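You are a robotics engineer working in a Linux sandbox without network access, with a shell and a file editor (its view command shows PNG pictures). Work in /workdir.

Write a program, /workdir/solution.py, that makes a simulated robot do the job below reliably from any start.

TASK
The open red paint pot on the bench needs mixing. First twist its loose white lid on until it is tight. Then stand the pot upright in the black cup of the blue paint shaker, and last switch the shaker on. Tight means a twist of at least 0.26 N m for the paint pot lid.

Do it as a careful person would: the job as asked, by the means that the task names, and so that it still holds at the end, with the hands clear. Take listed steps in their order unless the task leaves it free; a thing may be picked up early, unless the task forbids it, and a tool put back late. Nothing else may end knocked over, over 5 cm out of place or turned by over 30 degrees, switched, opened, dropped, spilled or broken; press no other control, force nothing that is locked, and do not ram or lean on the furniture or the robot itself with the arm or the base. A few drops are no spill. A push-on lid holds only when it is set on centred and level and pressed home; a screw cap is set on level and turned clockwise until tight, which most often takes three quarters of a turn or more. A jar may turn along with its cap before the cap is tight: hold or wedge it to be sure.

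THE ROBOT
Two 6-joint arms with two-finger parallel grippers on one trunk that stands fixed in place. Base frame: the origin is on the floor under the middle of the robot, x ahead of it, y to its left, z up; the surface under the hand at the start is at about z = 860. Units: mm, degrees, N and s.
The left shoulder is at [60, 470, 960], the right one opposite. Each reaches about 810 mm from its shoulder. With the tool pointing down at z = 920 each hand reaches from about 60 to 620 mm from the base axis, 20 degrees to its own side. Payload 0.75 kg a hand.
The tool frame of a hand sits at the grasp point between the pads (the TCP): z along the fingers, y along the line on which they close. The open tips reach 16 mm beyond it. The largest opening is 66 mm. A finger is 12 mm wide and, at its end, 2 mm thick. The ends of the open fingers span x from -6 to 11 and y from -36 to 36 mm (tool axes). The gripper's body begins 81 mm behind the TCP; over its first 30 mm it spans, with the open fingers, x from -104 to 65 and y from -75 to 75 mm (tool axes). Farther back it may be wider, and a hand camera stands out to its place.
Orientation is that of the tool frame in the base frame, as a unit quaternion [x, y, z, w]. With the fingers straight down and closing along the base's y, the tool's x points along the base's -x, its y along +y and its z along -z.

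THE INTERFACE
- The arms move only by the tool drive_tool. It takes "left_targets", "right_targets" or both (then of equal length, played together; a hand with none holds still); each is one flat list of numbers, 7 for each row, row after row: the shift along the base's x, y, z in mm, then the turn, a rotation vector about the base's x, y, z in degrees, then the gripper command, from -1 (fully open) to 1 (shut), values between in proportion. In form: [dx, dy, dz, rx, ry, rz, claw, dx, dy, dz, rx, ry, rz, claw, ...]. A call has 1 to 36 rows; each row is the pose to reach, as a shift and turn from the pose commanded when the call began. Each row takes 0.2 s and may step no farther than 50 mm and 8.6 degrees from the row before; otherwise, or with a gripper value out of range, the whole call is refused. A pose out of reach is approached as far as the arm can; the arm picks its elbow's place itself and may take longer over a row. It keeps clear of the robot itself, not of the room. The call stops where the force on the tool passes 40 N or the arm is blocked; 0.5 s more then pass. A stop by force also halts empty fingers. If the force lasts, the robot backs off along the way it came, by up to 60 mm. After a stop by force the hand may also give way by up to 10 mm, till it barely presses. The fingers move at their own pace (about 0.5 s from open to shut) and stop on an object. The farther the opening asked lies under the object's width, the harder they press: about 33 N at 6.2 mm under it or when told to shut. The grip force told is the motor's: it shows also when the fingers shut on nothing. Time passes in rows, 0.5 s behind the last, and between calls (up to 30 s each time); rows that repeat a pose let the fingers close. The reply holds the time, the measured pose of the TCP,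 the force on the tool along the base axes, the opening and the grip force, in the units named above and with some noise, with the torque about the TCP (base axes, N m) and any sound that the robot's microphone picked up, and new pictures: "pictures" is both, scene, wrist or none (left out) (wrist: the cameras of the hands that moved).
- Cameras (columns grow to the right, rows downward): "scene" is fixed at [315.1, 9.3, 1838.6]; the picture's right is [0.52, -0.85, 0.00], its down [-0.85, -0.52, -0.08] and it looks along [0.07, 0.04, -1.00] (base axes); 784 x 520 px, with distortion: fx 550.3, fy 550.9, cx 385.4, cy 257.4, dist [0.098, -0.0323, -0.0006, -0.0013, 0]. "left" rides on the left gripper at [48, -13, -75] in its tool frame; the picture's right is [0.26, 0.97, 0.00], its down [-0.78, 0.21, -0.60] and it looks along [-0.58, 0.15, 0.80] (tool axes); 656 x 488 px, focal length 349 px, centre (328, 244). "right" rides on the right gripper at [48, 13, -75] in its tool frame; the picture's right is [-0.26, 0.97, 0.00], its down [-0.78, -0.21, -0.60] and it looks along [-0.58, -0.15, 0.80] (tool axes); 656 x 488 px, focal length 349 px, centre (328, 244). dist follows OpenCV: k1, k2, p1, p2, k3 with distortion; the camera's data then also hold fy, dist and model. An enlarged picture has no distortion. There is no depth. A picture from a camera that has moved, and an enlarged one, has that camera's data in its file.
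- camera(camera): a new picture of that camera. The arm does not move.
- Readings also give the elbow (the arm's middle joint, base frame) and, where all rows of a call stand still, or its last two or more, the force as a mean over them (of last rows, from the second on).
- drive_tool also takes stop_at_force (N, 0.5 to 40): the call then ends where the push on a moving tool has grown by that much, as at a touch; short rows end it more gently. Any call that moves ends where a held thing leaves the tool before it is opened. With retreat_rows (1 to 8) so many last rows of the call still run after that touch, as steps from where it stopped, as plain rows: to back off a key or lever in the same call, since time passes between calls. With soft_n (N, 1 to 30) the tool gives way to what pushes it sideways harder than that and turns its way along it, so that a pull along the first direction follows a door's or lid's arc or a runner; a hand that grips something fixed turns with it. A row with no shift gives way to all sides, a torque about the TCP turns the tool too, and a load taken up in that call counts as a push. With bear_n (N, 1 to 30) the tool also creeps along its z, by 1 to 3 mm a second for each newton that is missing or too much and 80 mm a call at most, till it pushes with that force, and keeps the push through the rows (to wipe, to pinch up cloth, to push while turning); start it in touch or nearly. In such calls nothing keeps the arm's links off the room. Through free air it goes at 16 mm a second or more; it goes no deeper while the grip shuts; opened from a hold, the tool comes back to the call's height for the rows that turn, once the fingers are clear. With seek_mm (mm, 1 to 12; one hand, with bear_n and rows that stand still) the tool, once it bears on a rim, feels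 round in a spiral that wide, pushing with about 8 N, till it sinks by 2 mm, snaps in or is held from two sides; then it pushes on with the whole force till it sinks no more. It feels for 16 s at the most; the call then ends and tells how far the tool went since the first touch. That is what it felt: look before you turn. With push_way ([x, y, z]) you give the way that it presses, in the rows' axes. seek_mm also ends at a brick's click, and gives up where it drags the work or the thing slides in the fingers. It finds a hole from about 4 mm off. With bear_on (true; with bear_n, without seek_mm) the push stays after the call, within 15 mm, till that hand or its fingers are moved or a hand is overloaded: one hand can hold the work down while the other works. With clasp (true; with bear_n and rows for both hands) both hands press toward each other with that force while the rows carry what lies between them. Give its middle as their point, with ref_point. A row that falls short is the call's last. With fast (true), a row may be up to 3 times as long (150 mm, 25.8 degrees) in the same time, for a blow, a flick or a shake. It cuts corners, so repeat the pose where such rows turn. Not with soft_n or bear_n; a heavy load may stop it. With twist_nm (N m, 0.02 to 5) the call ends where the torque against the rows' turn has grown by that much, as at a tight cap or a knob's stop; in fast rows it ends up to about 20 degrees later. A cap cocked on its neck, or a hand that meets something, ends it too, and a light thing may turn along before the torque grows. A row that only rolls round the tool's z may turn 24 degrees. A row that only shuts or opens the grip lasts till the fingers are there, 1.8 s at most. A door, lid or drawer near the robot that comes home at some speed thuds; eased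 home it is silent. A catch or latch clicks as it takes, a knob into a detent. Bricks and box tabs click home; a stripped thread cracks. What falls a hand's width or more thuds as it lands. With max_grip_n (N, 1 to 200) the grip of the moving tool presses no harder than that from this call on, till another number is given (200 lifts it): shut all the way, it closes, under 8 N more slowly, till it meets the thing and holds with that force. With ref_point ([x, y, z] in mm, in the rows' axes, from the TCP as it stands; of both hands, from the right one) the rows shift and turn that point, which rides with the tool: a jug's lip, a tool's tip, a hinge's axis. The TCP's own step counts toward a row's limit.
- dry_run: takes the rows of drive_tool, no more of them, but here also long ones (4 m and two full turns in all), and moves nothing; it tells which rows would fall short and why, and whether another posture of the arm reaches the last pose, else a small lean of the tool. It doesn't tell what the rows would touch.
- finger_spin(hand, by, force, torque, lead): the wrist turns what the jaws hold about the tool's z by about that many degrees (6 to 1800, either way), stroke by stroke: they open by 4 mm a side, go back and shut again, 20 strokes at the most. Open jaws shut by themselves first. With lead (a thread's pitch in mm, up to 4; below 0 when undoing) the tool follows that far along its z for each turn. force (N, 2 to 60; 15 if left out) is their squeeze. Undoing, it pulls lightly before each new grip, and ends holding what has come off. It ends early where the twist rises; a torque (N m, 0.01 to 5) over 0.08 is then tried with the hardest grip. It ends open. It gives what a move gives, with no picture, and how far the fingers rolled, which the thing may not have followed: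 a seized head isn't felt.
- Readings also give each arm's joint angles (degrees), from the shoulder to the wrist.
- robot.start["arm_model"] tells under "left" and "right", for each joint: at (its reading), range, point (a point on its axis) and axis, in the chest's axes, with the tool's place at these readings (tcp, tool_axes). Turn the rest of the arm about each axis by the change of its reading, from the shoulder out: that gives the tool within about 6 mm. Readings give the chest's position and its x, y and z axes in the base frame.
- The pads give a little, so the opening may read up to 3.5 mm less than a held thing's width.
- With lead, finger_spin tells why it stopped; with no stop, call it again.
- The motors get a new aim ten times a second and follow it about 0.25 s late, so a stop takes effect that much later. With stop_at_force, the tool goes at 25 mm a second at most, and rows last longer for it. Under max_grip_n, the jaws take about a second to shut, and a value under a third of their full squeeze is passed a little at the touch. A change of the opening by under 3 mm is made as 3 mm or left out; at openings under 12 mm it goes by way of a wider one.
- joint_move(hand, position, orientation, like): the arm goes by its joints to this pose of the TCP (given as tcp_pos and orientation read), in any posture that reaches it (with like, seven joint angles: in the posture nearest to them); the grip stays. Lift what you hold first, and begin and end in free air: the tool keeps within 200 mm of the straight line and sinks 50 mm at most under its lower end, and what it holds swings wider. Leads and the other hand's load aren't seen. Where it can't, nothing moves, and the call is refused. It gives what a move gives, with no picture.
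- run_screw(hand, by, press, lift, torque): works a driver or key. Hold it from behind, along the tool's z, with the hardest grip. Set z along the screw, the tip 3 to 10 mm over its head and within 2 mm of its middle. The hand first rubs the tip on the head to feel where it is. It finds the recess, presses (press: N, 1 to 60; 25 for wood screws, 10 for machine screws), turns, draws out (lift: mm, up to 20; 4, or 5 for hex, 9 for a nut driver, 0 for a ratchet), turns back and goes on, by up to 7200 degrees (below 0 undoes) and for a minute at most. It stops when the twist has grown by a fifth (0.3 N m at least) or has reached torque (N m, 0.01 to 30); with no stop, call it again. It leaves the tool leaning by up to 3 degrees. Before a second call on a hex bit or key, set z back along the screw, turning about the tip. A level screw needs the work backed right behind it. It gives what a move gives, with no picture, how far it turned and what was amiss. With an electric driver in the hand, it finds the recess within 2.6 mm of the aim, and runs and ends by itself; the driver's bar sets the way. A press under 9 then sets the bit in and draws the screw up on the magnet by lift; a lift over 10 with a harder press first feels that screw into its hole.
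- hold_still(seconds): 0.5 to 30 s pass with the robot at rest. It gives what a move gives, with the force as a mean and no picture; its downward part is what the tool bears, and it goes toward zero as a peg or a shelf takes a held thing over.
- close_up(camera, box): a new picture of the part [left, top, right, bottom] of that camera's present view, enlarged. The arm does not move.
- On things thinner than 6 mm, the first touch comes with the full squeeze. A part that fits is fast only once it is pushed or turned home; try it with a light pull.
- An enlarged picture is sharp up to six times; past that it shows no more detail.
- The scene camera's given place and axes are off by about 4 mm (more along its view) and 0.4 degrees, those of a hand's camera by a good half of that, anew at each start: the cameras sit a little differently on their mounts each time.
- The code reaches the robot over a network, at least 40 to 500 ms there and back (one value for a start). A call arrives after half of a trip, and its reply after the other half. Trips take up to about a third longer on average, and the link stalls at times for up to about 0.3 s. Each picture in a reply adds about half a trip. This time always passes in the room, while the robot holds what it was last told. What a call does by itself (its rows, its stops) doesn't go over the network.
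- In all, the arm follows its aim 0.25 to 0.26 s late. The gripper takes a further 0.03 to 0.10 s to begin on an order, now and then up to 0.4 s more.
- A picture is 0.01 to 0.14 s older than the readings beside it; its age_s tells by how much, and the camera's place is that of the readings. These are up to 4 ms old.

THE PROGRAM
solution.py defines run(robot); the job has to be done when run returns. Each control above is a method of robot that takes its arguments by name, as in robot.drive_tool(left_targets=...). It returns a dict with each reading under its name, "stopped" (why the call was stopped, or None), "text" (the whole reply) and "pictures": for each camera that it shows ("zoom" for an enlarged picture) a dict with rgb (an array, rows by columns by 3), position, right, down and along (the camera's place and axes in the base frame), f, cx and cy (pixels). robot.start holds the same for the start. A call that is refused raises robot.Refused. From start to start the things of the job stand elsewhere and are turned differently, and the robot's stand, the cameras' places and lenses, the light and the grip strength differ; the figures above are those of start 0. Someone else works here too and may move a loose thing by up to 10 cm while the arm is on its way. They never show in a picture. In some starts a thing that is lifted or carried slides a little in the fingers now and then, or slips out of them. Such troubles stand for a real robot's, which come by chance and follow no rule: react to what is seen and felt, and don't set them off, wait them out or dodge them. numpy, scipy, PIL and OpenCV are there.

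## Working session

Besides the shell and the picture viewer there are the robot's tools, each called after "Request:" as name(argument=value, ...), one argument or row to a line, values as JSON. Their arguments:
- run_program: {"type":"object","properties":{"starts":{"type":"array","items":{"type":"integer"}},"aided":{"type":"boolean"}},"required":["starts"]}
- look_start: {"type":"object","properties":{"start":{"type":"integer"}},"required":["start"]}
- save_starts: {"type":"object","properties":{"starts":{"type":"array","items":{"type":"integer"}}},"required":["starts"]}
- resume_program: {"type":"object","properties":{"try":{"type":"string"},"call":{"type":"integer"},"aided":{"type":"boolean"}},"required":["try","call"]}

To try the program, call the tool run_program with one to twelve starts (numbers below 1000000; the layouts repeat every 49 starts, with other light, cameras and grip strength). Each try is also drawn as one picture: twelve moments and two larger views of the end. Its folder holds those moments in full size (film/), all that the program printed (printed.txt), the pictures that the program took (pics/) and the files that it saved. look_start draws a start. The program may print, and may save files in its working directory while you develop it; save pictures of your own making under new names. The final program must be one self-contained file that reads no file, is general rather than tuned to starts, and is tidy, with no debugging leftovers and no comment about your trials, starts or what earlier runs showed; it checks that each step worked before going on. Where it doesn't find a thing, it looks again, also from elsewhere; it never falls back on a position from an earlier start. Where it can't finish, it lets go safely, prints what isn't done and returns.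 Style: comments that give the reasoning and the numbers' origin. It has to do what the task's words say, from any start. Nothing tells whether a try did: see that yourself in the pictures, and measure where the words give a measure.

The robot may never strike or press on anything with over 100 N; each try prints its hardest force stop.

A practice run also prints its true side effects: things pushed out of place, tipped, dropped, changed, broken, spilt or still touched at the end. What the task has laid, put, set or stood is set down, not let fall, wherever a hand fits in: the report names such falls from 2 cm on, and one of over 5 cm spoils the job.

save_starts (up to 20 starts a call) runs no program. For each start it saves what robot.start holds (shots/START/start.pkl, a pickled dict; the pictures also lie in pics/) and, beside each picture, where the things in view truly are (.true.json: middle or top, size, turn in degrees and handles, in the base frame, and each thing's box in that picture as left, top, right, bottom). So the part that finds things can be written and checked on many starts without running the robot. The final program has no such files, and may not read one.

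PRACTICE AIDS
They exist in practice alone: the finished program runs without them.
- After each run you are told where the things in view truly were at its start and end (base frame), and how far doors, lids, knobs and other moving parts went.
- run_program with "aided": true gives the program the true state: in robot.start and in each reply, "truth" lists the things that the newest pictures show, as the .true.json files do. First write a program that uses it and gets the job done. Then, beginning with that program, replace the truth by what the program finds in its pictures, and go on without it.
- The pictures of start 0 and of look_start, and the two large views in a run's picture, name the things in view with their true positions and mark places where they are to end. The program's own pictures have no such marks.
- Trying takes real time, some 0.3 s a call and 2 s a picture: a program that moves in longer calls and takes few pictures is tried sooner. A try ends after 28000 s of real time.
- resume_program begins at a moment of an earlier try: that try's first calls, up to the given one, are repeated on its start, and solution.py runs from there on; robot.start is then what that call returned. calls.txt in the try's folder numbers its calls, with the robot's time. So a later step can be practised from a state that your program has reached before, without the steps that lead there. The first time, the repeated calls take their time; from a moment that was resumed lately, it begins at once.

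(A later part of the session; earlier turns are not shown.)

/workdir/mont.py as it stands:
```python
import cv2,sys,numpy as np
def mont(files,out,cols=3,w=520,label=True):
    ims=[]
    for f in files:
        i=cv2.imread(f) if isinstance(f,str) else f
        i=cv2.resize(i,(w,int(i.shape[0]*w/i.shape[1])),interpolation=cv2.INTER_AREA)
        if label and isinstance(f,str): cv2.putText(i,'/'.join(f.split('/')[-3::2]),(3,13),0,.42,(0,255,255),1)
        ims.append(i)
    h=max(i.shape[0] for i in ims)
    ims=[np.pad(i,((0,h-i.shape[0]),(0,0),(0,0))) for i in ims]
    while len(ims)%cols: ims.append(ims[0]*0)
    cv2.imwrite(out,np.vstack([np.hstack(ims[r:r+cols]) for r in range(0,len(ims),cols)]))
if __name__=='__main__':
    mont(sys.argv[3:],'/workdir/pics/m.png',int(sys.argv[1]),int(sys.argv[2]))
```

```bash
cd /workdir && python3 rep.py 035_start14 035_start22 035_start23 035_start2 | cut -c1-520 | head -120
```

```text
== 035_start14
SURVEY0 
 PICK12 sink7.8/12 touch-0.8 gl28.5 START_35 {173 dz36 t0} sink4.0/22 {322 dz23 t3} mouth=0.33 
 TO_MEE66 HOLD_B70 gr32.1 T[.00 -.01 .06] REGRIP89 {305 dz22 t12} {305 dz22 t12} sink0.0/9 gl29.1 T[.08 .03 .12 .03 .05 .07 .12 .09 .15 .17 .28 .24 .23 .23 .23 .23 .21] ['stopped in row 4 (right hand): the held thing left the tool; the com 
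 !! Trouble: stopped in row 4 (right hand): the held thing left the tool; the commanded pose is now the measure {63 dz19 t25} sink37.8/11 SURVEY141 T[.04] {60 dz21 t0} 
 PICK153 sink0.5/8 gl28.5 
 TO_MEE169 T[.01] HOLD_B173 lookr(0.61_2.7)_STALE lookr(0.77_1.3)_STALE gr36.0 
 !! Trouble: the right hand didn't get the pot. REGRIP187 {61 dz21 t5} {61 dz21 t5} sink-1.0/7 gl28.2 {60 dz21 t5} sink37.2/8 SURVEY223 T[.02] 
 PICK235 sink-0.2/8 gl28.5 
 TO_MEE251 T[.06] HOLD_B255 lookr(0.79_1.5)_STALE lookr(0.76_1.5)_STALE settle7 gr36.9 
 !! Trouble: the right hand didn't get the pot. REGRIP271 {60 dz21 t5} {60 dz22 t5} sink-1.0/8 gl28.5 {60 dz21 t5} sink36.2/9 SURVEY310 T[.04] 
 PICK322 sink0.6/8 gl28.5 
 TO_MEE338 T[.03] HOLD_B342 lookr(0.78_1.5)_STALE lookr(0.76_1.6)_STALE gr36.9 
 !! Trouble: the right hand didn't get the pot. REGRIP356 {61 dz21 t14} {61 dz21 t14} sink-2.4/10 gl29.4 {60 dz20 t13} sink39.6/9 SURVEY393 T[.04] 
 PICK405 lid=0.57 
 !! Trouble: the lid has been moved. SURVEY411 T[.07] 
 PICK423 lookl(0.16_2.5)_STALE lid=0.61 
 !! Trouble: the lid has been moved. SURVEY426 T[.07] lookl(0.14_2.2)_STALE lid=0.67 lookl(0.12_2.5)_STALE lid=0.59 lookl(0.09_2.9)_STALE lid=0.59 
 !! Trouble: the lid isn't to be seen where it was expected. SURVEY442 T[.08] lookl(0.05_3.0)_STALE lid=0.63 lookl(0.12_2.5)_STALE lid=0.6 lookl(0.09_2.9)_STALE lid=0.6 
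 !! Trouble: the lid isn't to be seen where it was expected. SURVEY458 T[.01] lookl(0.05_3.1)_STALE lid=0.68 lookl(0.12_2.5)_STALE lid=0.62 lookl(0.09_3.0)_STALE 
 !! Trouble: the lid isn't to be seen where it was expected. SURVEY474 T[.04] lookl(0.07_3.0)_STALE lid=0.65 lookl(0.12_2.5)_STALE lid=0.6 lookl(0.09_2.9)_STALE lid=0.56 
 !! Trouble: the lid isn't to be seen where it was expected. SURVEY490 T[-.00] lookl(0.06_3.0)_STALE lid=0.65 lookl(0.12_2.6)_STALE lid=0.61 lookl(0.09_2.9)_STALE 
 !! Trouble: the lid isn't to be seen where it was expected. SURVEY506 T[.02] lookl(0.07_2.9)_STALE lid=0.66 lookl(0.13_2.5)_STALE lid=0.59 lookl(0.09_2.8)_STALE lid=0.59 
 !! Trouble: the lid isn't to be seen where it was expected. T[.00] 
 !! Not done: tightening the lid, standing the pot in the cup, switching on
== 035_start2
SURVEY0 
 PICK12 sink5.9/14 touch1.2 gl27.9 START_37 {278 dz38 t0} sink4.9/21 {59 dz22 t2} lookl(0.64_3.4)_STALE mouth=0.13 
 TO_MEE67 HOLD_B71 gr30.2 T[-.02 .04 .06] REGRIP85 sink0.3/10 gl28.6 T[.07 .05 .03 .05 .12 .08 .12 .08 .12 .11 .08 .30 .39 .00 .06 .07] REGRIP122 {171 dz21 t2} sink-2.1/8 gl28.4 T[.32 .41] REGRIP142 {177 dz21 t1} sink-0.1/5 gl28.4 
 STAND_156 cd-1.,-0.4 cd1.4,-1. fd0.1,-1.6 sink-0.0/16 SURVEY181 cd0.2,0.9 lid=0.6 lid=0.63 lid=0.62 lid=0.61 lid=0.6 lid=0.64 lid=0.6 SWITCH198 gl11.7 ['heard: click'] SURVEY213 lid=0.51 lid=0.67 lid=0.25 
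 !! Trouble: the lid isn't to be seen where it was expected. SURVEY230 T[.03] lid=0.51 lid=0.66 lid=0.33 
 !! Trouble: the lid isn't to be seen where it was expected. SURVEY247 T[.07] lid=0.45 lid=0.61 lid=0.34 
 !! Trouble: the lid isn't to be seen where it was expected. SURVEY264 T[.02] lid=0.46 lid=0.63 lid=0.27 
 !! Trouble: the lid isn't to be seen where it was expected. SURVEY281 T[.04] 
 !! Done: the lid is tight, the pot stands in the cup and the shaker runs.
== 035_start20
SURVEY0 
 PICK12 sink6.8/16 touch0.3 gl28.3 START_37 {97 dz38 t0} sink4.8/17 {244 dz23 t1} lookl(0.54_2.6)_STALE mouth=0.2 
 TO_MEE62 HOLD_B66 gr29.6 T[.06 .10 .06] REGRIP80 sink-0.4/8 gl28.3 T[-.00 .03 .11 .09 .05 .06 .05 .10 .04 .05 .09 .28 .33 .35 .34 .38 .35 .10 .07 .07] REGRIP118 {356 dz21 t2} sink0.2/14 gl28.3 T[.35 .41 .42] REGRIP145 sink-0.1/8 gl28.5 
 STAND_162 cd-1.,0.4 cd3.1,0.6 fd-1.7,-1.2 sink-0.3/14 SURVEY185 cd-0.,0.2 lid=0.6 lid=0.66 lid=0.64 lid=0.63 lid=0.59 lid=0.6 lid=0.62 SWITCH202 gl11.8 ['heard: click'] SURVEY222 lid=0.45 lid=0.58 lid=0.28 
 !! Trouble: the lid isn't to be seen where it was expected. SURVEY239 T[.05] lid=0.45 lid=0.68 lid=0.24 
 !! Trouble: the lid isn't to be seen where it was expected. SURVEY256 T[.11] lid=0.51 lid=0.67 lid=0.26 
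 !! Trouble: the lid isn't to be seen where it was expected. SURVEY273 T[.05] lid=0.61 lid=0.64 lid=0.65 lid=0.59 lid=0.62 
 !! Done: the lid is tight, the pot stands in the cup and the shaker runs.
== 035_start21
SURVEY0 
 PICK12 sink7.9/13 touch-0.5 gl28.1 START_34 {74 dz39 t0} lookl(0.20_3.6)_STALE sink5.8/19 {204 dz22 t1} mouth=0.2 
 TO_MEE62 HOLD_B66 gr29.1 T[.09 .08 .04] REGRIP79 sink-1.9/13 gl28.7 T[.08 .09 .07 .09 .12 .06 .09 .10 .09 .07 .09 .04 .33 .37 .44 .05 .05 .03] REGRIP120 {331 dz21 t2} sink-0.4/9 gl28.9 T[.34 .43] REGRIP141 sink-0.3/10 gl28.9 
 STAND_160 cd-0.6,0.1 {332 dz21 t5} cd-1.5,0.4 fd-0.2,-1.5 sink0.4/14 SURVEY183 SWITCH200 gl11.2 ['heard: click'] SURVEY215 
 !! Done: the lid is tight, the pot stands in the cup and the shaker runs.
== 035_start22
SURVEY0 
 PICK12 sink8.0/13 touch-0.6 gl28.1 START_34 {62 dz38 t0} sink6.4/14 {210 dz22 t1} lookl(0.59_3.4)_STALE mouth=0.21 
 TO_MEE57 HOLD_B61 lookr(0.65_2.8)_STALE lookr(0.56_3.4)_STALE ['heard: thud'] gr0.0 
 !! Trouble: the right hand didn't get the pot. sink0.8/26 SURVEY107 lid=0.3 lid=0.41 
 !! Trouble: the lid isn't to be seen where it was expected. SURVEY123 T[.05] lid=0.1 lid=0.4 
 !! Trouble: the lid isn't to be seen where it was expected. SURVEY139 T[.05] lid=0.31 lid=0.4 
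 !! Trouble: the lid isn't to be seen where it was expected. SURVEY155 T[.08] lid=0.29 lid=0.41 
 !! Trouble: the lid isn't to be seen where it was expected. SURVEY171 T[.05] lid=0.31 lid=0.42 
 !! Trouble: the lid isn't to be seen where it was expected. SURVEY187 T[.06] lid=0.13 lid=0.42 
 !! Trouble: the lid isn't to be seen where it was expected. SURVEY203 T[.02] lid=0.3 lid=0.42 
 !! Trouble: the lid isn't to be seen where it was expected. SURVEY219 T[.05] lid=0.25 lid=0.68 lookl(0.57_1.6)_STALE lid=0.31 
 !! Trouble: the lid isn't to be seen where it was expected. SURVEY235 T[.02] lookl(0.39_2.0)_STALE lid=0.36 lookl(0.49_1.1)_STALE lid=0.56 lookl(0.57_1.7)_STALE lid=0.3 
 !! Trouble: the lid isn't to be seen where it was expected. SURVEY251 T[.04] lookl(0.31_2.1)_STALE lid=0.36 lookl(0.50_1.1)_STALE lid=0.57 lookl(0.57_1.6)_STALE lid=0.31 
 !! Trouble: the lid isn't to be seen where it was expected. SURVEY267 T[.06] lookl(0.21_2.4)_STALE lid=0.36 lookl(0.49_1.1)_STALE lid=0.55 lookl(0.57_1.6)_STALE lid=0.29 
 !! Trouble: the lid isn't to be seen where it was expected. T[-.01] 
 !! Not done: tightening the lid, standing the pot in the cup, switching on
== 035_start22
SURVEY0 
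 PICK12 sink8.0/13 touch-0.6 gl28.1 START_34 {62 dz38 t0} sink6.4/14 {210 dz22 t1} lookl(0.59_3.4)_STALE mouth=0.21 
 TO_MEE57 HOLD_B61 lookr(0.65_2.8)_STALE lookr(0.56_3.4)_STALE ['heard: thud'] gr0.0 
 !! Trouble: the right hand didn't get the pot. sink0.8/26 SURVEY107 lid=0.3 lid=0.41 
 !! Trouble: the lid isn't to be seen where it was expected. SURVEY123 T[.05] lid=0.1 lid=0.4 
 !! Trouble: the lid isn't to be seen where it was expected. SURVEY139 T[.05] lid=0.31 lid=0.4 
 !! Trouble: the lid isn't to be seen where it was expected. SURVEY155 T[.08] lid=0.29 lid=0.41 
 !! Trouble: the lid isn't to be seen where it was expected. SURVEY171 T[.05] lid=0.31 lid=0.42 
 !! Trouble: the lid isn't to be seen where it was expected. SURVEY187 T[.06] lid=0.13 lid=0.42 
 !! Trouble: the lid isn't to be seen where it was expected. SURVEY203 T[.02] lid=0.3 lid=0.42 
 !! Trouble: the lid isn't to be seen where it was expected. SURVEY219 T[.05] lid=0.25 lid=0.68 lookl(0.57_1.6)_STALE lid=0.31 
 !! Trouble: the lid isn't to be seen where it was expected. SURVEY235 T[.02] lookl(0.39_2.0)_STALE lid=0.36 lookl(0.49_1.1)_STALE lid=0.56 lookl(0.57_1.7)_STALE lid=0.3 
 !! Trouble: the lid isn't to be seen where it was expected. SURVEY251 T[.04] lookl(0.31_2.1)_STALE lid=0.36 lookl(0.50_1.1)_STALE lid=0.57 lookl(0.57_1.6)_STALE lid=0.31 
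 !! Trouble: the lid isn't to be seen where it was expected. SURVEY267 T[.06] lookl(0.21_2.4)_STALE lid=0.36 lookl(0.49_1.1)_STALE lid=0.55 lookl(0.57_1.6)_STALE lid=0.29 
 !! Trouble: the lid isn't to be seen where it was expected. T[-.01] 
 !! Not done: tightening the lid, standing the pot in the cup, switching on
== 035_start23
SURVEY0 
 PICK12 sink8.6/12 touch-1.2 gl28.4 START_34 {187 dz39 t0} sink5.4/18 {335 dz22 t1} lookl(0.54_3.8)_STALE mouth=0.23 
 TO_MEE60 HOLD_B64 gr29.2 T[-.05 -.00 .08] REGRIP80 sink0.5/7 gl28.4 T[.12 .05 .08 .12 .06 .10 .11 .09 .03 .07 .21 .26 .31 .43 .07 .07 .08] REGRIP114 {81 dz22 t1} sink-0.9/10 gl28.4 T[.37 .43] REGRIP137 {85 dz21 t1} sink-0.9/9 gl28.4 
 STAND_155 cd-1.,0.1 cd-1.4,-1. fd0.7,0.5 sink0.5/15 SURVEY178 cd-0.,0.2 lid=0.6 lid=0.62 lid=0.64 lid=0.6 lid=0.62 lid=0.62 lid=0.6 SWITCH195 gl13.0 ['stopped in row 3 (left hand): the held thing left the tool; the comm 
 !! Trouble: stopped in row 3 (left hand): the held thing left the tool; the commanded pose is now the measured SURVEY209 lid=0.59 lid=0.57 lid=0.41 
 !! Trouble: the lid isn't to be seen where it was expected. SURVEY226 lid=0.59 lid=0.57 lid=0.22 
 !! Trouble: the lid isn't to be seen where it was expected. SURVEY243 lid=0.61 lid=0.59 lid=0.63 lid=0.61 lid=0.59 lid=0.59 lid=0.59 SWITCH260 gl13.0 ['heard: click', 'stopped in row 3 (left hand): the held thing left th 
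 !! Trouble: stopped in row 3 (left hand): the held thing left the tool; the commanded pose is now the measured SURVEY278 ['left hand out of reach, approached as far as the arm can: row 3 (row lid=0.59 lid=0.57 lid=0.2 
 !! Trouble: the lid isn't to be seen where it was expected. SURVEY295 lid=0.59 lid=0.52 lid=0.24 
 !! Trouble: the lid isn't to be seen where it was expected. SURVEY312 lid=0.61 lid=0.57 lid=0.57 lid=0.53 lid=0.59 lid=0.56 lid=0.58 SWITCH329 
 !! Trouble: the left hand doesn't get to its place. SURVEY344 ['left hand out of reach, approached as far as the arm can: row 8 (row lid=0.6 lid=0.55 lid=0.41 
 !! Trouble: the lid isn't to be seen where it was expected. SURVEY361 lid=0.58 lid=0.56 lookl(0.54_1.9)_STALE lid=0.08 
 !! Trouble: the lid isn't to be seen where it was expected. SURVEY378 lid=0.57 lookl(0.54_1.5)_STALE lid=0.12 lookl(0.46_2.2)_STALE lookl(0.56_1.9)_STALE lid=0.1 
 !! Trouble: the lid isn't to be seen where it was expected. SURVEY395 lid=0.54 lookl(0.52_1.5)_STALE lid=0.36 lookl(0.46_2.2)_STALE lookl(0.62_1.7)_STALE lid=0.09 
 !! Trouble: the lid isn't to be seen where it was expected. 
 !! Not done: standing the pot in the cup, switching on
== 035_start23
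SURVEY0 
 PICK12 sink8.6/12 touch-1.2 gl28.4 START_34 {187 dz39 t0} sink5.4/18 {335 dz22 t1} lookl(0.54_3.8)_STALE mouth=0.23 
 TO_MEE60 HOLD_B64 gr29.2 T[-.05 -.00 .08] REGRIP80 sink0.5/7 gl28.4 T[.12 .05 .08 .12 .06 .10 .11 .09 .03 .07 .21 .26 .31 .43 .07 .07 .08] REGRIP114 {81 dz22 t1} sink-0.9/10 gl28.4 T[.37 .43] REGRIP137 {85 dz21 t1} sink-0.9/9 gl28.4 
 STAND_155 cd-1.,0.1 cd-1.4,-1. fd0.7,0.5 sink0.5/15 SURVEY178 cd-0.,0.2 lid=0.6 lid=0.62 lid=0.64 lid=0.6 lid=0.62 lid=0.62 lid=0.6 SWITCH195 gl13.0 ['stopped in row 3 (left hand): the held thing left the tool; the comm 
 !! Trouble: stopped in row 3 (left hand): the held thing left the tool; the commanded pose is now the measured SURVEY209 lid=0.59 lid=0.57 lid=0.41 
 !! Trouble: the lid isn't to be seen where it was expected. SURVEY226 lid=0.59 lid=0.57 lid=0.22 
 !! Trouble: the lid isn't to be seen where it was expected. SURVEY243 lid=0.61 lid=0.59 lid=0.63 lid=0.61 lid=0.59 lid=0.59 lid=0.59 SWITCH260 gl13.0 ['heard: click', 'stopped in row 3 (left hand): the held thing left th 
 !! Trouble: stopped in row 3 (left hand): the held thing left the tool; the commanded pose is now the measured SURVEY278 ['left hand out of reach, approached as far as the arm can: row 3 (row lid=0.59 lid=0.57 lid=0.2 
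 !! Trouble: the lid isn't to be seen where it was expected. SURVEY295 lid=0.59 lid=0.52 lid=0.24 
 !! Trouble: the lid isn't to be seen where it was expected. SURVEY312 lid=0.61 lid=0.57 lid=0.57 lid=0.53 lid=0.59 lid=0.56 lid=0.58 SWITCH329 
 !! Trouble: the left hand doesn't get to its place. SURVEY344 ['left hand out of reach, approached as far as the arm can: row 8 (row lid=0.6 lid=0.55 lid=0.41 
 !! Trouble: the lid isn't to be seen where it was expected. SURVEY361 lid=0.58 lid=0.56 lookl(0.54_1.9)_STALE lid=0.08 
 !! Trouble: the lid isn't to be seen where it was expected. SURVEY378 lid=0.57 lookl(0.54_1.5)_STALE lid=0.12 lookl(0.46_2.2)_STALE lookl(0.56_1.9)_STALE lid=0.1 
 !! Trouble: the lid isn't to be seen where it was expected. SURVEY395 lid=0.54 lookl(0.52_1.5)_STALE lid=0.36 lookl(0.46_2.2)_STALE lookl(0.62_1.7)_STALE lid=0.09 
 !! Trouble: the lid isn't to be seen where it was expected. 
 !! Not done: standing the pot in the cup, switching on
```

```bash
cd /workdir && grep -n -A22 '> to_meeting 57' runs/035_start22/trace.txt | cut -c1-230; grep -A14 '> to_meeting 66' runs/035_start14/trace.txt | cut -c1-230;  grep -A14 '> to_meeting 169' runs/035_start14/trace.txt | cut -c1-230; sed -n '62,72p' runs/035_start22/calls.txt | cut -c1-200; ls runs/035_start22/pics | grep -E 'right.png|0[78].*png'; ls runs/035_start14/pics | grep right.png
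```

```text
37:> to_meeting 57 t=80
38-        truth [('pot', [346.0, 134.0, 1057.0], 53.0, 1), ('pot lid', [346.0, 134.0, 1079.0], -156.0, 1)]
39-    look 61 left (0.74 0.7)  at [ 340.5  140.6 1089.1] shift [-6.4  1.6  0.9] tilt [-1.  -1.2 -1.6] w 28.1
40-      fit score [ 340.2  141.  1079.3] d [ 0.1 -0.1 -0.2] 0.92
41-    see_lid seat [0.7 0.1 9.8] r 14.75
42-> hold_body 61 t=88
43-        truth [('pot', [347.0, 134.0, 1056.0], 53.0, 1), ('pot lid', [346.0, 134.0, 1079.0], -156.0, 1)]
44-    look 64 right (0.65 2.8) STALE at [ 320.9   30.1 1045.6] shift [0. 0. 0.] tilt [0. 0. 0.] w 66.1
45-        truth [('pot', [347.0, 134.0, 1056.0], 53.0, 1), ('pot lid', [346.0, 134.0, 1079.0], -156.0, 1)]
46-    look 66 right (0.56 3.4) STALE at [ 330.1   82.1 1045.9] shift [0. 0. 0.] tilt [0. 0. 0.] w 66.1
47-  [67 drive_tool] ['heard: thud']
48-    grip right 0.0 F 24.5 at [ 340.6  136.8 1045.8]
49-!! Trouble: the right hand didn't get the pot.
50-> release_body 71 t=104
51-        truth [('pot lid', [449.0, 152.0, 978.0], 169.0, 0)]
52-    look 78 left (0.56 1.2)  at [444.6 157.4 987.5] shift [-5.6  2.2  0.5] tilt [-0.6 -1.2 -1.6] w 28.1
53-    sink left 0.8 n=26 miss [-1.9  0.9]
54-> survey 107 t=156
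55-      fit cup_score [603.7 -14.6 937. ] d [-0.   0.2  0. ] 0.96
56-    find_shaker yaw 0.1
57-> find_lid 117 t=163 44.2
58-        truth [('pot lid', [450.0, 150.0, 866.0], 169.0, 0)]
59-    look 119 left (0.54 1.1)  at [445.1 151.1 996.1] shift [-5.6  1.8 -0. ] tilt [-0.7 -1.2 -1.7] w 46.0
> to_meeting 66 t=94
        truth [('pot', [349.0, 141.0, 1062.0], 142.0, 1), ('pot lid', [348.0, 142.0, 1084.0], -180.0, 1)]
    look 70 left (0.78 0.8)  at [ 343.9  136.6 1091.8] shift [-4.8 -4.  -1.2] tilt [-0.6  1.3 -2.3] w 28.5
      fit score [ 344.3  136.6 1081.9] d [ 0.3 -0.2  0. ] 0.95
    see_lid seat [-0.1  0.2  9.9] r 14.80
> hold_body 70 t=102
        truth [('pot', [349.0, 142.0, 1062.0], 142.0, 1), ('pot lid', [348.0, 142.0, 1084.0], -180.0, 1)]
    look 74 right (0.56 2.4)  at [ 345.2   22.2 1059.3] shift [19.1 -3.   7.7] tilt [  3.3  -0.3 -10.2] w 66.0
        truth [('pot', [348.0, 142.0, 1062.0], 142.0, 1), ('pot lid', [348.0, 142.0, 1084.0], -180.0, 1)]
    look 76 right (0.58 2.5)  at [ 335.2   62.9 1060.3] shift [ 22.2 -17.7  15.3] tilt [ 3.6  0.3 -9.7] w 66.0
    settle n=6 miss [ 0.9 -0.3  0.6  0.   0.1 -0.1]
    grip right 32.1 F 32.4 at [ 331.7  137.5 1050.5]
> tighten 83 t=124
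(54 0.00)(52 -0.01)(50 0.06)> regrip 89 t=132 [ 0.   0.  13.5]
        truth [('pot', [377.0, 139.0, 1063.0], 126.0, 12), ('pot lid', [380.0, 135.0, 1085.0], -179.0, 12)]
> to_meeting 169 t=240
(0 0.01)        truth [('pot', [349.0, 143.0, 1059.0], -148.0, 1), ('pot lid', [349.0, 142.0, 1080.0], 151.0, 1)]
    look 173 left (0.79 0.8)  at [ 343.5  137.4 1094.1] shift [-4.2 -4.3 -1.3] tilt [-0.6  1.4 -2.3] w 28.5
      fit score [ 343.4  137.4 1080.3] d [-0.   0.1 -0. ] 0.95
    see_lid seat [ 0.2 -0.2 13.9] r 14.43
> hold_body 173 t=246
        truth [('pot', [349.0, 143.0, 1059.0], -148.0, 1), ('pot lid', [348.0, 142.0, 1080.0], 151.0, 1)]
    look 176 right (0.61 2.7) STALE at [ 323.8   26.1 1048.3] shift [ 22.2 -17.7  15.3] tilt [ 3.6  0.3 -9.7] w 66.0
        truth [('pot', [349.0, 143.0, 1059.0], -148.0, 1), ('pot lid', [348.0, 142.0, 1080.0], 151.0, 1)]
    look 178 right (0.77 1.3) STALE at [ 332.1   78.8 1047.2] shift [ 22.2 -17.7  15.3] tilt [ 3.6  0.3 -9.7] w 66.0
    settle n=5 miss [ 1.1 -0.7  1.9 -0.  -0.2 -0. ]
    grip right 36.0 F 32.0 at [ 337.4  135.6 1044.8]
!! Trouble: the right hand didn't get the pot.
> regrip 187 t=268 [ 0.   0.  13.5]
        truth [('pot', [375.0, 137.0, 1068.0], -153.0, 5), ('pot lid', [377.0, 137.0, 1089.0], 146.0, 5)]
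62 91.4 s drive_tool
63 92.8 s drive_tool
64 92.8 s camera
65 95.5 s drive_tool
66 95.6 s camera
67 98.9 s drive_tool
68 100.3 s drive_tool
69 101.7 s drive_tool
70 103.0 s drive_tool
71 104.4 s drive_tool
72 105.7 s drive_tool
000_right.png
007_zoom.png
008_zoom.png
070_left.png
075_left.png
079_right.png
081_right.png
207_zoom.png
208_zoom.png
308_zoom.png
000_right.png
091_right.png
094_right.png
208_right.png
210_right.png
297_right.png
299_right.png
389_right.png
391_right.png
```

```bash
cd /workdir && python3 mont.py 3 480 runs/035_start22/pics/{079,081}_right.png runs/035_start22/pics/075_left.png runs/035_start14/pics/{091,094,210}_right.png; grep -h 'look.*right' runs/03[345]*/trace.txt | cut -c1-130 | awk '{$1="";$2="";print}' | head -70
```

```text
  right (0.69 2.1) at [ 317.1 23.4 1042.4] shift [-3.9 3.3 -7.8] tilt [-1.9 -0.3 1.2] w 66.0
  right (0.70 1.7) at [ 327.4 74.8 1049.7] shift [-5.9 3.8 -9.2] tilt [-1.7 -1.1 1.1] w 66.0
  right (0.80 2.7) STALE at [ 320.4 25.6 1041.2] shift [0. 0. 0.] tilt [0. 0. 0.] w 66.1
  right (0.74 2.8) STALE at [ 328.1 78.9 1044.6] shift [0. 0. 0.] tilt [0. 0. 0.] w 66.1
  right (0.84 2.4) at [ 310.6 26. 1034.6] shift [-9.6 1.4 -5.3] tilt [-2.4 -0.5 1.1] w 65.9
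  right (0.78 2.2) at [ 328.1 80. 1044.6] shift [-11.7 3.1 -7.2] tilt [-2.4 -1.2 0.9] w 65.9
  right (0.70 2.3) at [ 311.2 35.3 1041.9] shift [-11.7 4.5 4. ] tilt [ 0.2 -2.5 3.6] w 65.9
  right (0.73 1.5) at [ 328.1 86.4 1039.7] shift [-14.6 5.8 3.7] tilt [ 0.1 -3.7 3.3] w 65.9
  right (0.83 2.6) STALE at [ 319. 30.5 1049.8] shift [0. 0. 0.] tilt [0. 0. 0.] w 65.9
  right (0.78 2.5) STALE at [ 329.3 82.5 1056.3] shift [0. 0. 0.] tilt [0. 0. 0.] w 65.9
  right (0.74 1.7) at [ 325.1 24. 1048.8] shift [ 8. -5.8 7.2] tilt [ 1.6 3.2 -1.6] w 66.0
  right (0.68 1.6) at [ 327. 82. 1047.7] shift [ 8.7 -6.8 7.8] tilt [ 1.7 3.5 -1.5] w 66.0
  right (0.76 2.6) STALE at [ 323.9 25.1 1041.8] shift [0. 0. 0.] tilt [0. 0. 0.] w 65.9
  right (0.65 2.4) at [ 337.6 76.3 1053. ] shift [ 3.1 -3.7 10.4] tilt [ 2.1 1.8 -0.1] w 65.9
  right (0.78 1.4) at [ 321. 25.7 1045.1] shift [ 0. -1.8 0.2] tilt [-0.4 -0.9 -1. ] w 66.0
  right (0.74 1.5) at [ 330. 81.1 1050.1] shift [ 0.4 -1.3 0.5] tilt [-0.5 -0.9 -1. ] w 66.0
  right (0.70 2.6) STALE at [ 322.6 27.7 1052.9] shift [0. 0. 0.] tilt [0. 0. 0.] w 65.9
  right (0.62 2.9) STALE at [ 331.2 79.2 1053.9] shift [0. 0. 0.] tilt [0. 0. 0.] w 65.9
  right (0.74 2.3) at [ 328.9 27.8 1048.2] shift [ 8.2 0.3 -0.9] tilt [ 0.9 4.6 -2. ] w 66.0
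  right (0.74 1.5) at [ 334.3 79.4 1048.2] shift [10.8 -1.2 -0.7] tilt [ 1. 5.2 -1.9] w 66.0
  right (0.77 1.5) at [ 315.3 35.4 1037.6] shift [-5.4 9.2 -2.7] tilt [ 0.1 -0.6 -1. ] w 66.0
  right (0.71 1.5) at [ 331.4 80.4 1043.6] shift [-5.1 8.8 -2.6] tilt [ 0.2 -0.5 -1. ] w 66.0
  right (0.72 1.4) at [ 329.6 26.1 1045. ] shift [ 6.2 -3.1 -0.7] tilt [ 0.1 0.7 -1.3] w 66.0
  right (0.70 1.7) at [ 331.6 81.5 1050.6] shift [ 7.1 -3.8 -0.8] tilt [ 0.3 0.9 -1.2] w 66.0
  right (0.74 2.3) at [ 324.5 28.3 1054.2] shift [2.8 1. 8.8] tilt [3.5 2.9 0.4] w 66.1
  right (0.73 1.8) at [ 333.7 81.2 1048. ] shift [3.9 1.5 9.9] tilt [3.5 3.4 0.4] w 66.1
  right (0.75 2.0) at [ 318.5 23. 1035.1] shift [-4.5 -3.5 -5.8] tilt [-2. 0.3 0.8] w 65.9
  right (0.73 1.6) at [ 330. 83. 1041.1] shift [-6.4 -2.7 -7.1] tilt [-1.7 -0.2 0.8] w 65.9
  right (0.56 2.4) at [ 345.2 22.2 1059.3] shift [19.1 -3. 7.7] tilt [ 3.3 -0.3 -10.2] w 66.0
  right (0.58 2.5) at [ 335.2 62.9 1060.3] shift [ 22.2 -17.7 15.3] tilt [ 3.6 0.3 -9.7] w 66.0
  right (0.61 2.7) STALE at [ 323.8 26.1 1048.3] shift [ 22.2 -17.7 15.3] tilt [ 3.6 0.3 -9.7] w 66.0
  right (0.77 1.3) STALE at [ 332.1 78.8 1047.2] shift [ 22.2 -17.7 15.3] tilt [ 3.6 0.3 -9.7] w 66.0
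  right (0.79 1.5) STALE at [ 323.6 25. 1040.2] shift [ 22.2 -17.7 15.3] tilt [ 3.6 0.3 -9.7] w 66.0
  right (0.76 1.5) STALE at [ 332.7 77.2 1045.9] shift [ 22.2 -17.7 15.3] tilt [ 3.6 0.3 -9.7] w 66.0
  right (0.78 1.5) STALE at [ 323.6 28.6 1044.1] shift [ 22.2 -17.7 15.3] tilt [ 3.6 0.3 -9.7] w 66.0
  right (0.76 1.6) STALE at [ 331.4 80.3 1048. ] shift [ 22.2 -17.7 15.3] tilt [ 3.6 0.3 -9.7] w 66.0
  right (0.74 1.5) at [ 324.6 30.3 1041.7] shift [ 1.8 1.3 -5.9] tilt [-2. -1.1 -1.6] w 66.0
  right (0.73 1.4) at [ 332.3 79.6 1049.7] shift [ 2.4 1.2 -6. ] tilt [-1.8 -1.2 -1.7] w 66.0
  right (0.70 2.2) at [ 308.7 24.4 1039.1] shift [-11.5 -3.9 -6.2] tilt [-3.2 -2.5 1.6] w 66.1
  right (0.67 1.8) at [ 328.8 81.9 1048.5] shift [-14.3 -2.6 -8.3] tilt [-3.1 -3.3 1.3] w 66.1
  right (0.76 2.1) at [ 319.6 30.6 1035.4] shift [-4.8 4.1 -7.6] tilt [-2.3 -0.1 1.5] w 66.1
  right (0.74 1.5) at [ 329.9 79.2 1047.7] shift [-7.6 5.6 -9. ] tilt [-2.3 -1. 1.4] w 66.1
  right (0.79 1.6) at [ 320. 31. 1044.2] shift [-3.1 2.7 0.5] tilt [ 0.7 -1.8 2.1] w 66.1
  right (0.79 1.6) at [ 333.1 79.5 1046.8] shift [-2.9 1.8 0.6] tilt [ 0.8 -1.9 2. ] w 66.1
  right (0.77 1.6) at [ 310.3 37. 1049. ] shift [-13.6 7.5 -2.3] tilt [-0.1 -1.9 2.1] w 65.9
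  right (0.74 1.3) at [ 330.9 84.2 1046.7] shift [-14.8 8.3 -2.8] tilt [-0.3 -2.3 2. ] w 65.9
  right (0.80 1.9) at [ 314.6 34.2 1040.3] shift [-10.1 9.9 -6.9] tilt [-2.7 -4.6 2.1] w 65.9
  right (0.76 1.7) at [ 328.2 79.6 1048.6] shift [-13.1 11.7 -8.2] tilt [-3. -5.4 1.7] w 65.9
  right (0.65 2.8) STALE at [ 320.9 30.1 1045.6] shift [0. 0. 0.] tilt [0. 0. 0.] w 66.1
  right (0.56 3.4) STALE at [ 330.1 82.1 1045.9] shift [0. 0. 0.] tilt [0. 0. 0.] w 66.1
  right (0.76 1.6) at [ 333.3 24.6 1043.4] shift [10.6 -1.4 4.6] tilt [ 2. 1.9 -1. ] w 65.9
  right (0.71 1.8) at [ 333.3 80. 1042.5] shift [11. -2.3 4.8] tilt [ 2.2 2.2 -0.8] w 65.9
```

View /workdir/pics/m.png

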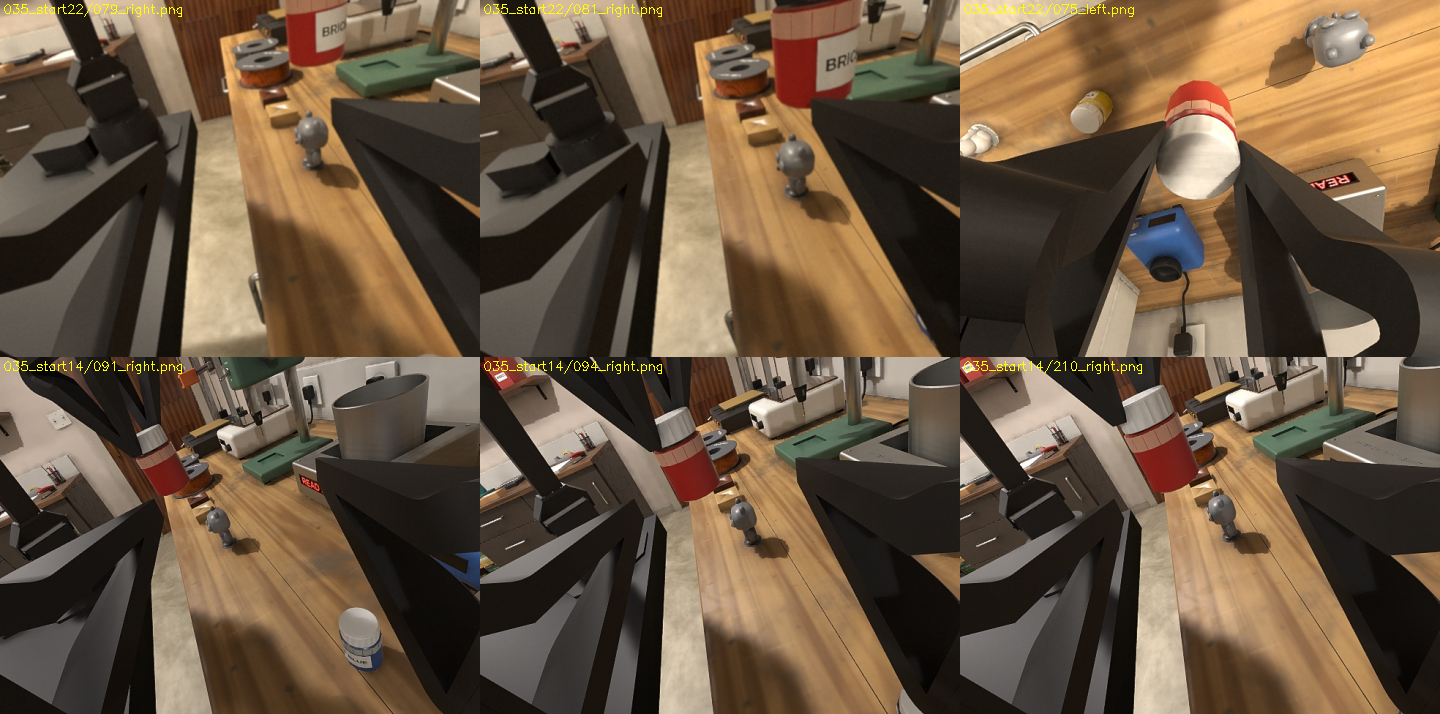

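```bash
cd /workdir && grep -E 'look.*left|^!!|^> (pick|survey)' runs/035_start14/trace.txt | sed -n '44,66p' | cut -c1-150; echo; grep -E 'look.*left' runs/035_start22/trace.txt | sed -n '10,34p' | cut -c1-150;  echo; sed -n '/switch_on 195/,$p' runs/035_start23/trace.txt | grep -E 'look|^!!|drive|grip' | head -32| cut -c1-170
```

```text
    look 411 left (0.58 1.2)  at [452.7 185.4 933.7] shift [-0.3 -6.1 -7.1] tilt [-1.4  1.7 -1.3] w 45.9
!! Trouble: the lid has been moved.
> survey 411 t=583
    look 423 left (0.60 1.3)  at [461.7 176.  978.6] shift [ 12.1 -16.4 -23.7] tilt [-1.9  2.8 -0.4] w 45.9
> pick 423 t=598 [452.2 177.2 904.2] 0.0
    look 426 left (0.16 2.5) STALE at [450.1 179.1 983. ] shift [ 12.1 -16.4 -23.7] tilt [-1.9  2.8 -0.4] w 45.9
!! Trouble: the lid has been moved.
> survey 426 t=602
    look 438 left (0.14 2.2) STALE at [449.1 186.2 994.6] shift [ 12.1 -16.4 -23.7] tilt [-1.9  2.8 -0.4] w 45.9
    look 440 left (0.12 2.5) STALE at [376.2  82.  998.7] shift [ 12.1 -16.4 -23.7] tilt [-1.9  2.8 -0.4] w 45.9
    look 442 left (0.09 2.9) STALE at [ 304.2   32.8 1000.4] shift [ 12.1 -16.4 -23.7] tilt [-1.9  2.8 -0.4] w 45.9
!! Trouble: the lid isn't to be seen where it was expected.
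> survey 442 t=624
    look 454 left (0.05 3.0) STALE at [450.4 186.7 992.2] shift [ 12.1 -16.4 -23.7] tilt [-1.9  2.8 -0.4] w 45.9
    look 456 left (0.12 2.5) STALE at [376.5  81.9 998.6] shift [ 12.1 -16.4 -23.7] tilt [-1.9  2.8 -0.4] w 45.9
    look 458 left (0.09 2.9) STALE at [ 304.1   33.3 1000.9] shift [ 12.1 -16.4 -23.7] tilt [-1.9  2.8 -0.4] w 45.9
!! Trouble: the lid isn't to be seen where it was expected.
> survey 458 t=646
    look 470 left (0.05 3.1) STALE at [450.2 185.2 992.7] shift [ 12.1 -16.4 -23.7] tilt [-1.9  2.8 -0.4] w 45.9
    look 472 left (0.12 2.5) STALE at [ 376.4   83.5 1000.8] shift [ 12.1 -16.4 -23.7] tilt [-1.9  2.8 -0.4] w 45.9
    look 474 left (0.09 3.0) STALE at [303.7  33.3 999.9] shift [ 12.1 -16.4 -23.7] tilt [-1.9  2.8 -0.4] w 45.9
!! Trouble: the lid isn't to be seen where it was expected.
> survey 474 t=670

    look 119 left (0.54 1.1)  at [445.1 151.1 996.1] shift [-5.6  1.8 -0. ] tilt [-0.7 -1.2 -1.7] w 46.0
    look 121 left (0.72 0.8)  at [330.4  48.5 997.9] shift [-6.8  0.8  0.4] tilt [-1.3 -0.8 -1.7] w 46.0
    look 123 left (0.81 0.9)  at [272.2  15.  997.3] shift [-7.5 -0.2 -0.2] tilt [-1.4 -0.7 -1.7] w 46.0
    look 135 left (0.59 1.1)  at [445.7 150.8 995.5] shift [-5.5  2.1 -0.3] tilt [-0.7 -1.2 -1.7] w 46.0
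    look 137 left (0.71 0.8)  at [329.1  48.9 993.1] shift [-6.8  0.8  0.4] tilt [-1.3 -0.8 -1.7] w 46.0
    look 139 left (0.81 0.9)  at [270.3  16.3 997.4] shift [-7.7  0.1 -0.2] tilt [-1.4 -0.8 -1.7] w 46.0
    look 151 left (0.57 1.0)  at [445.6 157.  996.1] shift [-5.4  2.3  0.3] tilt [-0.7 -1.2 -1.7] w 46.0
    look 153 left (0.72 0.8)  at [328.4  47.2 999.1] shift [-6.9  0.7  0.2] tilt [-1.2 -0.8 -1.7] w 46.0
    look 155 left (0.81 0.9)  at [271.3  15.  998.9] shift [-7.8 -0.1 -0.2] tilt [-1.4 -0.8 -1.7] w 46.0
    look 167 left (0.55 1.1)  at [444.  151.7 993.2] shift [-5.6  2.3  0.2] tilt [-0.7 -1.2 -1.7] w 46.0
    look 169 left (0.72 0.8)  at [ 331.8   47.  1000.8] shift [-6.7  0.6  0.4] tilt [-1.3 -0.9 -1.7] w 46.0
    look 171 left (0.80 0.8)  at [270.8  15.9 993.3] shift [-7.5 -0.1 -0. ] tilt [-1.4 -0.7 -1.7] w 46.0
    look 183 left (0.51 1.1)  at [443.1 152.2 992.9] shift [-5.5  2.1  0.2] tilt [-0.7 -1.2 -1.7] w 46.0
    look 185 left (0.72 0.8)  at [331.9  47.8 997.7] shift [-6.7  0.8  0.1] tilt [-1.3 -0.8 -1.7] w 46.0
    look 187 left (0.81 0.8)  at [270.   15.7 995.2] shift [-7.6 -0.2  0.1] tilt [-1.4 -0.7 -1.6] w 46.0
    look 199 left (0.57 1.1)  at [446.  154.4 993.2] shift [-5.5  2.1 -0. ] tilt [-0.7 -1.2 -1.7] w 46.0
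    look 201 left (0.72 0.8)  at [331.   46.6 999.3] shift [-6.7  0.7  0.2] tilt [-1.3 -0.9 -1.7] w 46.0
    look 203 left (0.80 0.8)  at [270.4  16.3 994.7] shift [-7.6 -0.1 -0.1] tilt [-1.4 -0.7 -1.6] w 46.0
    look 215 left (0.56 1.1)  at [445.  153.  993.9] shift [-5.7  2.5 -0. ] tilt [-0.7 -1.2 -1.7] w 46.0
    look 217 left (0.72 0.8)  at [328.   49.1 996.1] shift [-7.2  1.1  0.6] tilt [-1.3 -0.8 -1.7] w 46.0
    look 219 left (0.81 0.9)  at [ 271.2   15.  1000.5] shift [-9.2  0.6  0.8] tilt [-1.5 -0.6 -1.7] w 46.0
    look 231 left (0.57 1.2)  at [444.5 155.8 994. ] shift [-8.6  5.3 -0.1] tilt [-1.  -1.  -1.9] w 46.0
    look 233 left (0.56 1.1)  at [322.   53.4 994.4] shift [-17.6   9.9  -3.1] tilt [-3.4 -1.  -3.2] w 46.0
    look 235 left (0.57 1.6) STALE at [272.9  17.6 998.3] shift [-17.6   9.9  -3.1] tilt [-3.4 -1.  -3.2] w 46.0
    look 247 left (0.39 2.0) STALE at [447.9 150.6 991.6] shift [-17.6   9.9  -3.1] tilt [-3.4 -1.  -3.2] w 46.0

    look 199 left (0.70 1.1)  at [487.4 -19.6 946.5] shift [1.7 3.4 1.6] tilt [-5.4  2.1  2.3] w 34.6
    look 202 left (0.63 1.3)  at [511.6 -33.5 915.1] shift [2.2 4.  2.6] tilt [-5.3  2.1  2.6] w 34.6
    grip left 13.0 F 7.8 at [525.5 -41.  898.3]
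  [208 drive_tool] ['stopped in row 3 (left hand): the held thing left the tool; the commanded pose is now the measured one']
!! Trouble: stopped in row 3 (left hand): the held thing left the tool; the commanded pose is now the measured one.
    look 222 left (0.75 0.7)  at [368.1  73.8 990. ] shift [-0.7 -2.8 -0.5] tilt [-4.3  1.3  3.1] w 46.1
    look 224 left (0.74 0.9)  at [297.2  29.  993.1] shift [-2.4 -3.6 -0.6] tilt [-4.2  1.9  3.1] w 46.1
    look 226 left (0.80 0.9)  at [274.   18.1 999.3] shift [-2.3 -4.  -0.7] tilt [-4.   2.1  3. ] w 46.1
!! Trouble: the lid isn't to be seen where it was expected.
    look 239 left (0.74 0.7)  at [371.2  77.7 992.2] shift [-0.8 -3.2 -0.7] tilt [-4.3  1.2  3.2] w 46.1
    look 241 left (0.74 0.9)  at [297.9  33.2 995.9] shift [-2.  -3.5 -1. ] tilt [-4.1  1.8  3. ] w 46.1
    look 243 left (0.79 0.9)  at [274.9  16.7 996. ] shift [-2.7 -4.1 -0.6] tilt [-4.   2.2  3.1] w 46.1
!! Trouble: the lid isn't to be seen where it was expected.
    look 265 left (0.69 1.1)  at [494.3 -13.9 952.1] shift [2.4 2.6 2.6] tilt [-5.3  2.1  2.9] w 34.2
    look 268 left (0.64 1.2)  at [511.2 -33.4 913.5] shift [2.  3.3 2.7] tilt [-5.2  1.9  2.6] w 34.2
    grip left 13.0 F 7.5 at [527.3 -44.8 896.6]
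  [277 drive_tool] ['heard: click', 'stopped in row 3 (left hand): the held thing left the tool; the commanded pose is now the measured one']
!! Trouble: stopped in row 3 (left hand): the held thing left the tool; the commanded pose is now the measured one.
  [280 drive_tool] ['left hand out of reach, approached as far as the arm can: row 3 (row 3: the arm is stretched; short by 3.0 mm and 10.0 degrees)']
    look 291 left (0.73 0.7)  at [361.1  74.7 987.7] shift [-1.1 -3.8 -0.4] tilt [-4.3  1.3  3.3] w 46.4
    look 293 left (0.74 0.9)  at [ 305.5   33.  1000. ] shift [-2.  -3.2 -0.8] tilt [-4.2  1.8  3. ] w 46.4
    look 295 left (0.79 0.9)  at [275.1  18.1 997.3] shift [-2.5 -4.  -0.3] tilt [-4.1  2.2  3.1] w 46.4
!! Trouble: the lid isn't to be seen where it was expected.
    look 308 left (0.73 0.7)  at [373.9  81.1 994.7] shift [-0.8 -3.3  0.2] tilt [-4.3  1.2  3.3] w 46.4
    look 310 left (0.74 0.9)  at [ 299.4   32.2 1000.5] shift [-2.  -3.5 -1. ] tilt [-4.1  1.9  3. ] w 46.4
    look 312 left (0.79 0.9)  at [274.4  16.6 999.9] shift [-2.3 -3.9 -0.7] tilt [-4.   2.2  3. ] w 46.4
!! Trouble: the lid isn't to be seen where it was expected.
    look 333 left (0.67 1.1)  at [491.6 -16.  950.2] shift [2.4 2.7 2.5] tilt [-5.1  2.   2.9] w 34.6
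    look 336 left (0.65 1.2)  at [513.7 -39.2 914.2] shift [2.2 2.7 3. ] tilt [-5.1  1.8  2.7] w 34.6
!! Trouble: the left hand doesn't get to its place.
  [345 drive_tool] ['left hand out of reach, approached as far as the arm can: row 8 (row 8: the arm is stretched; short by 7.0 mm and 1.0 degrees)']
    look 357 left (0.74 0.7)  at [363.4  71.7 983.8] shift [-1.1 -3.1 -0.7] tilt [-4.3  1.4  3.3] w 46.4
```

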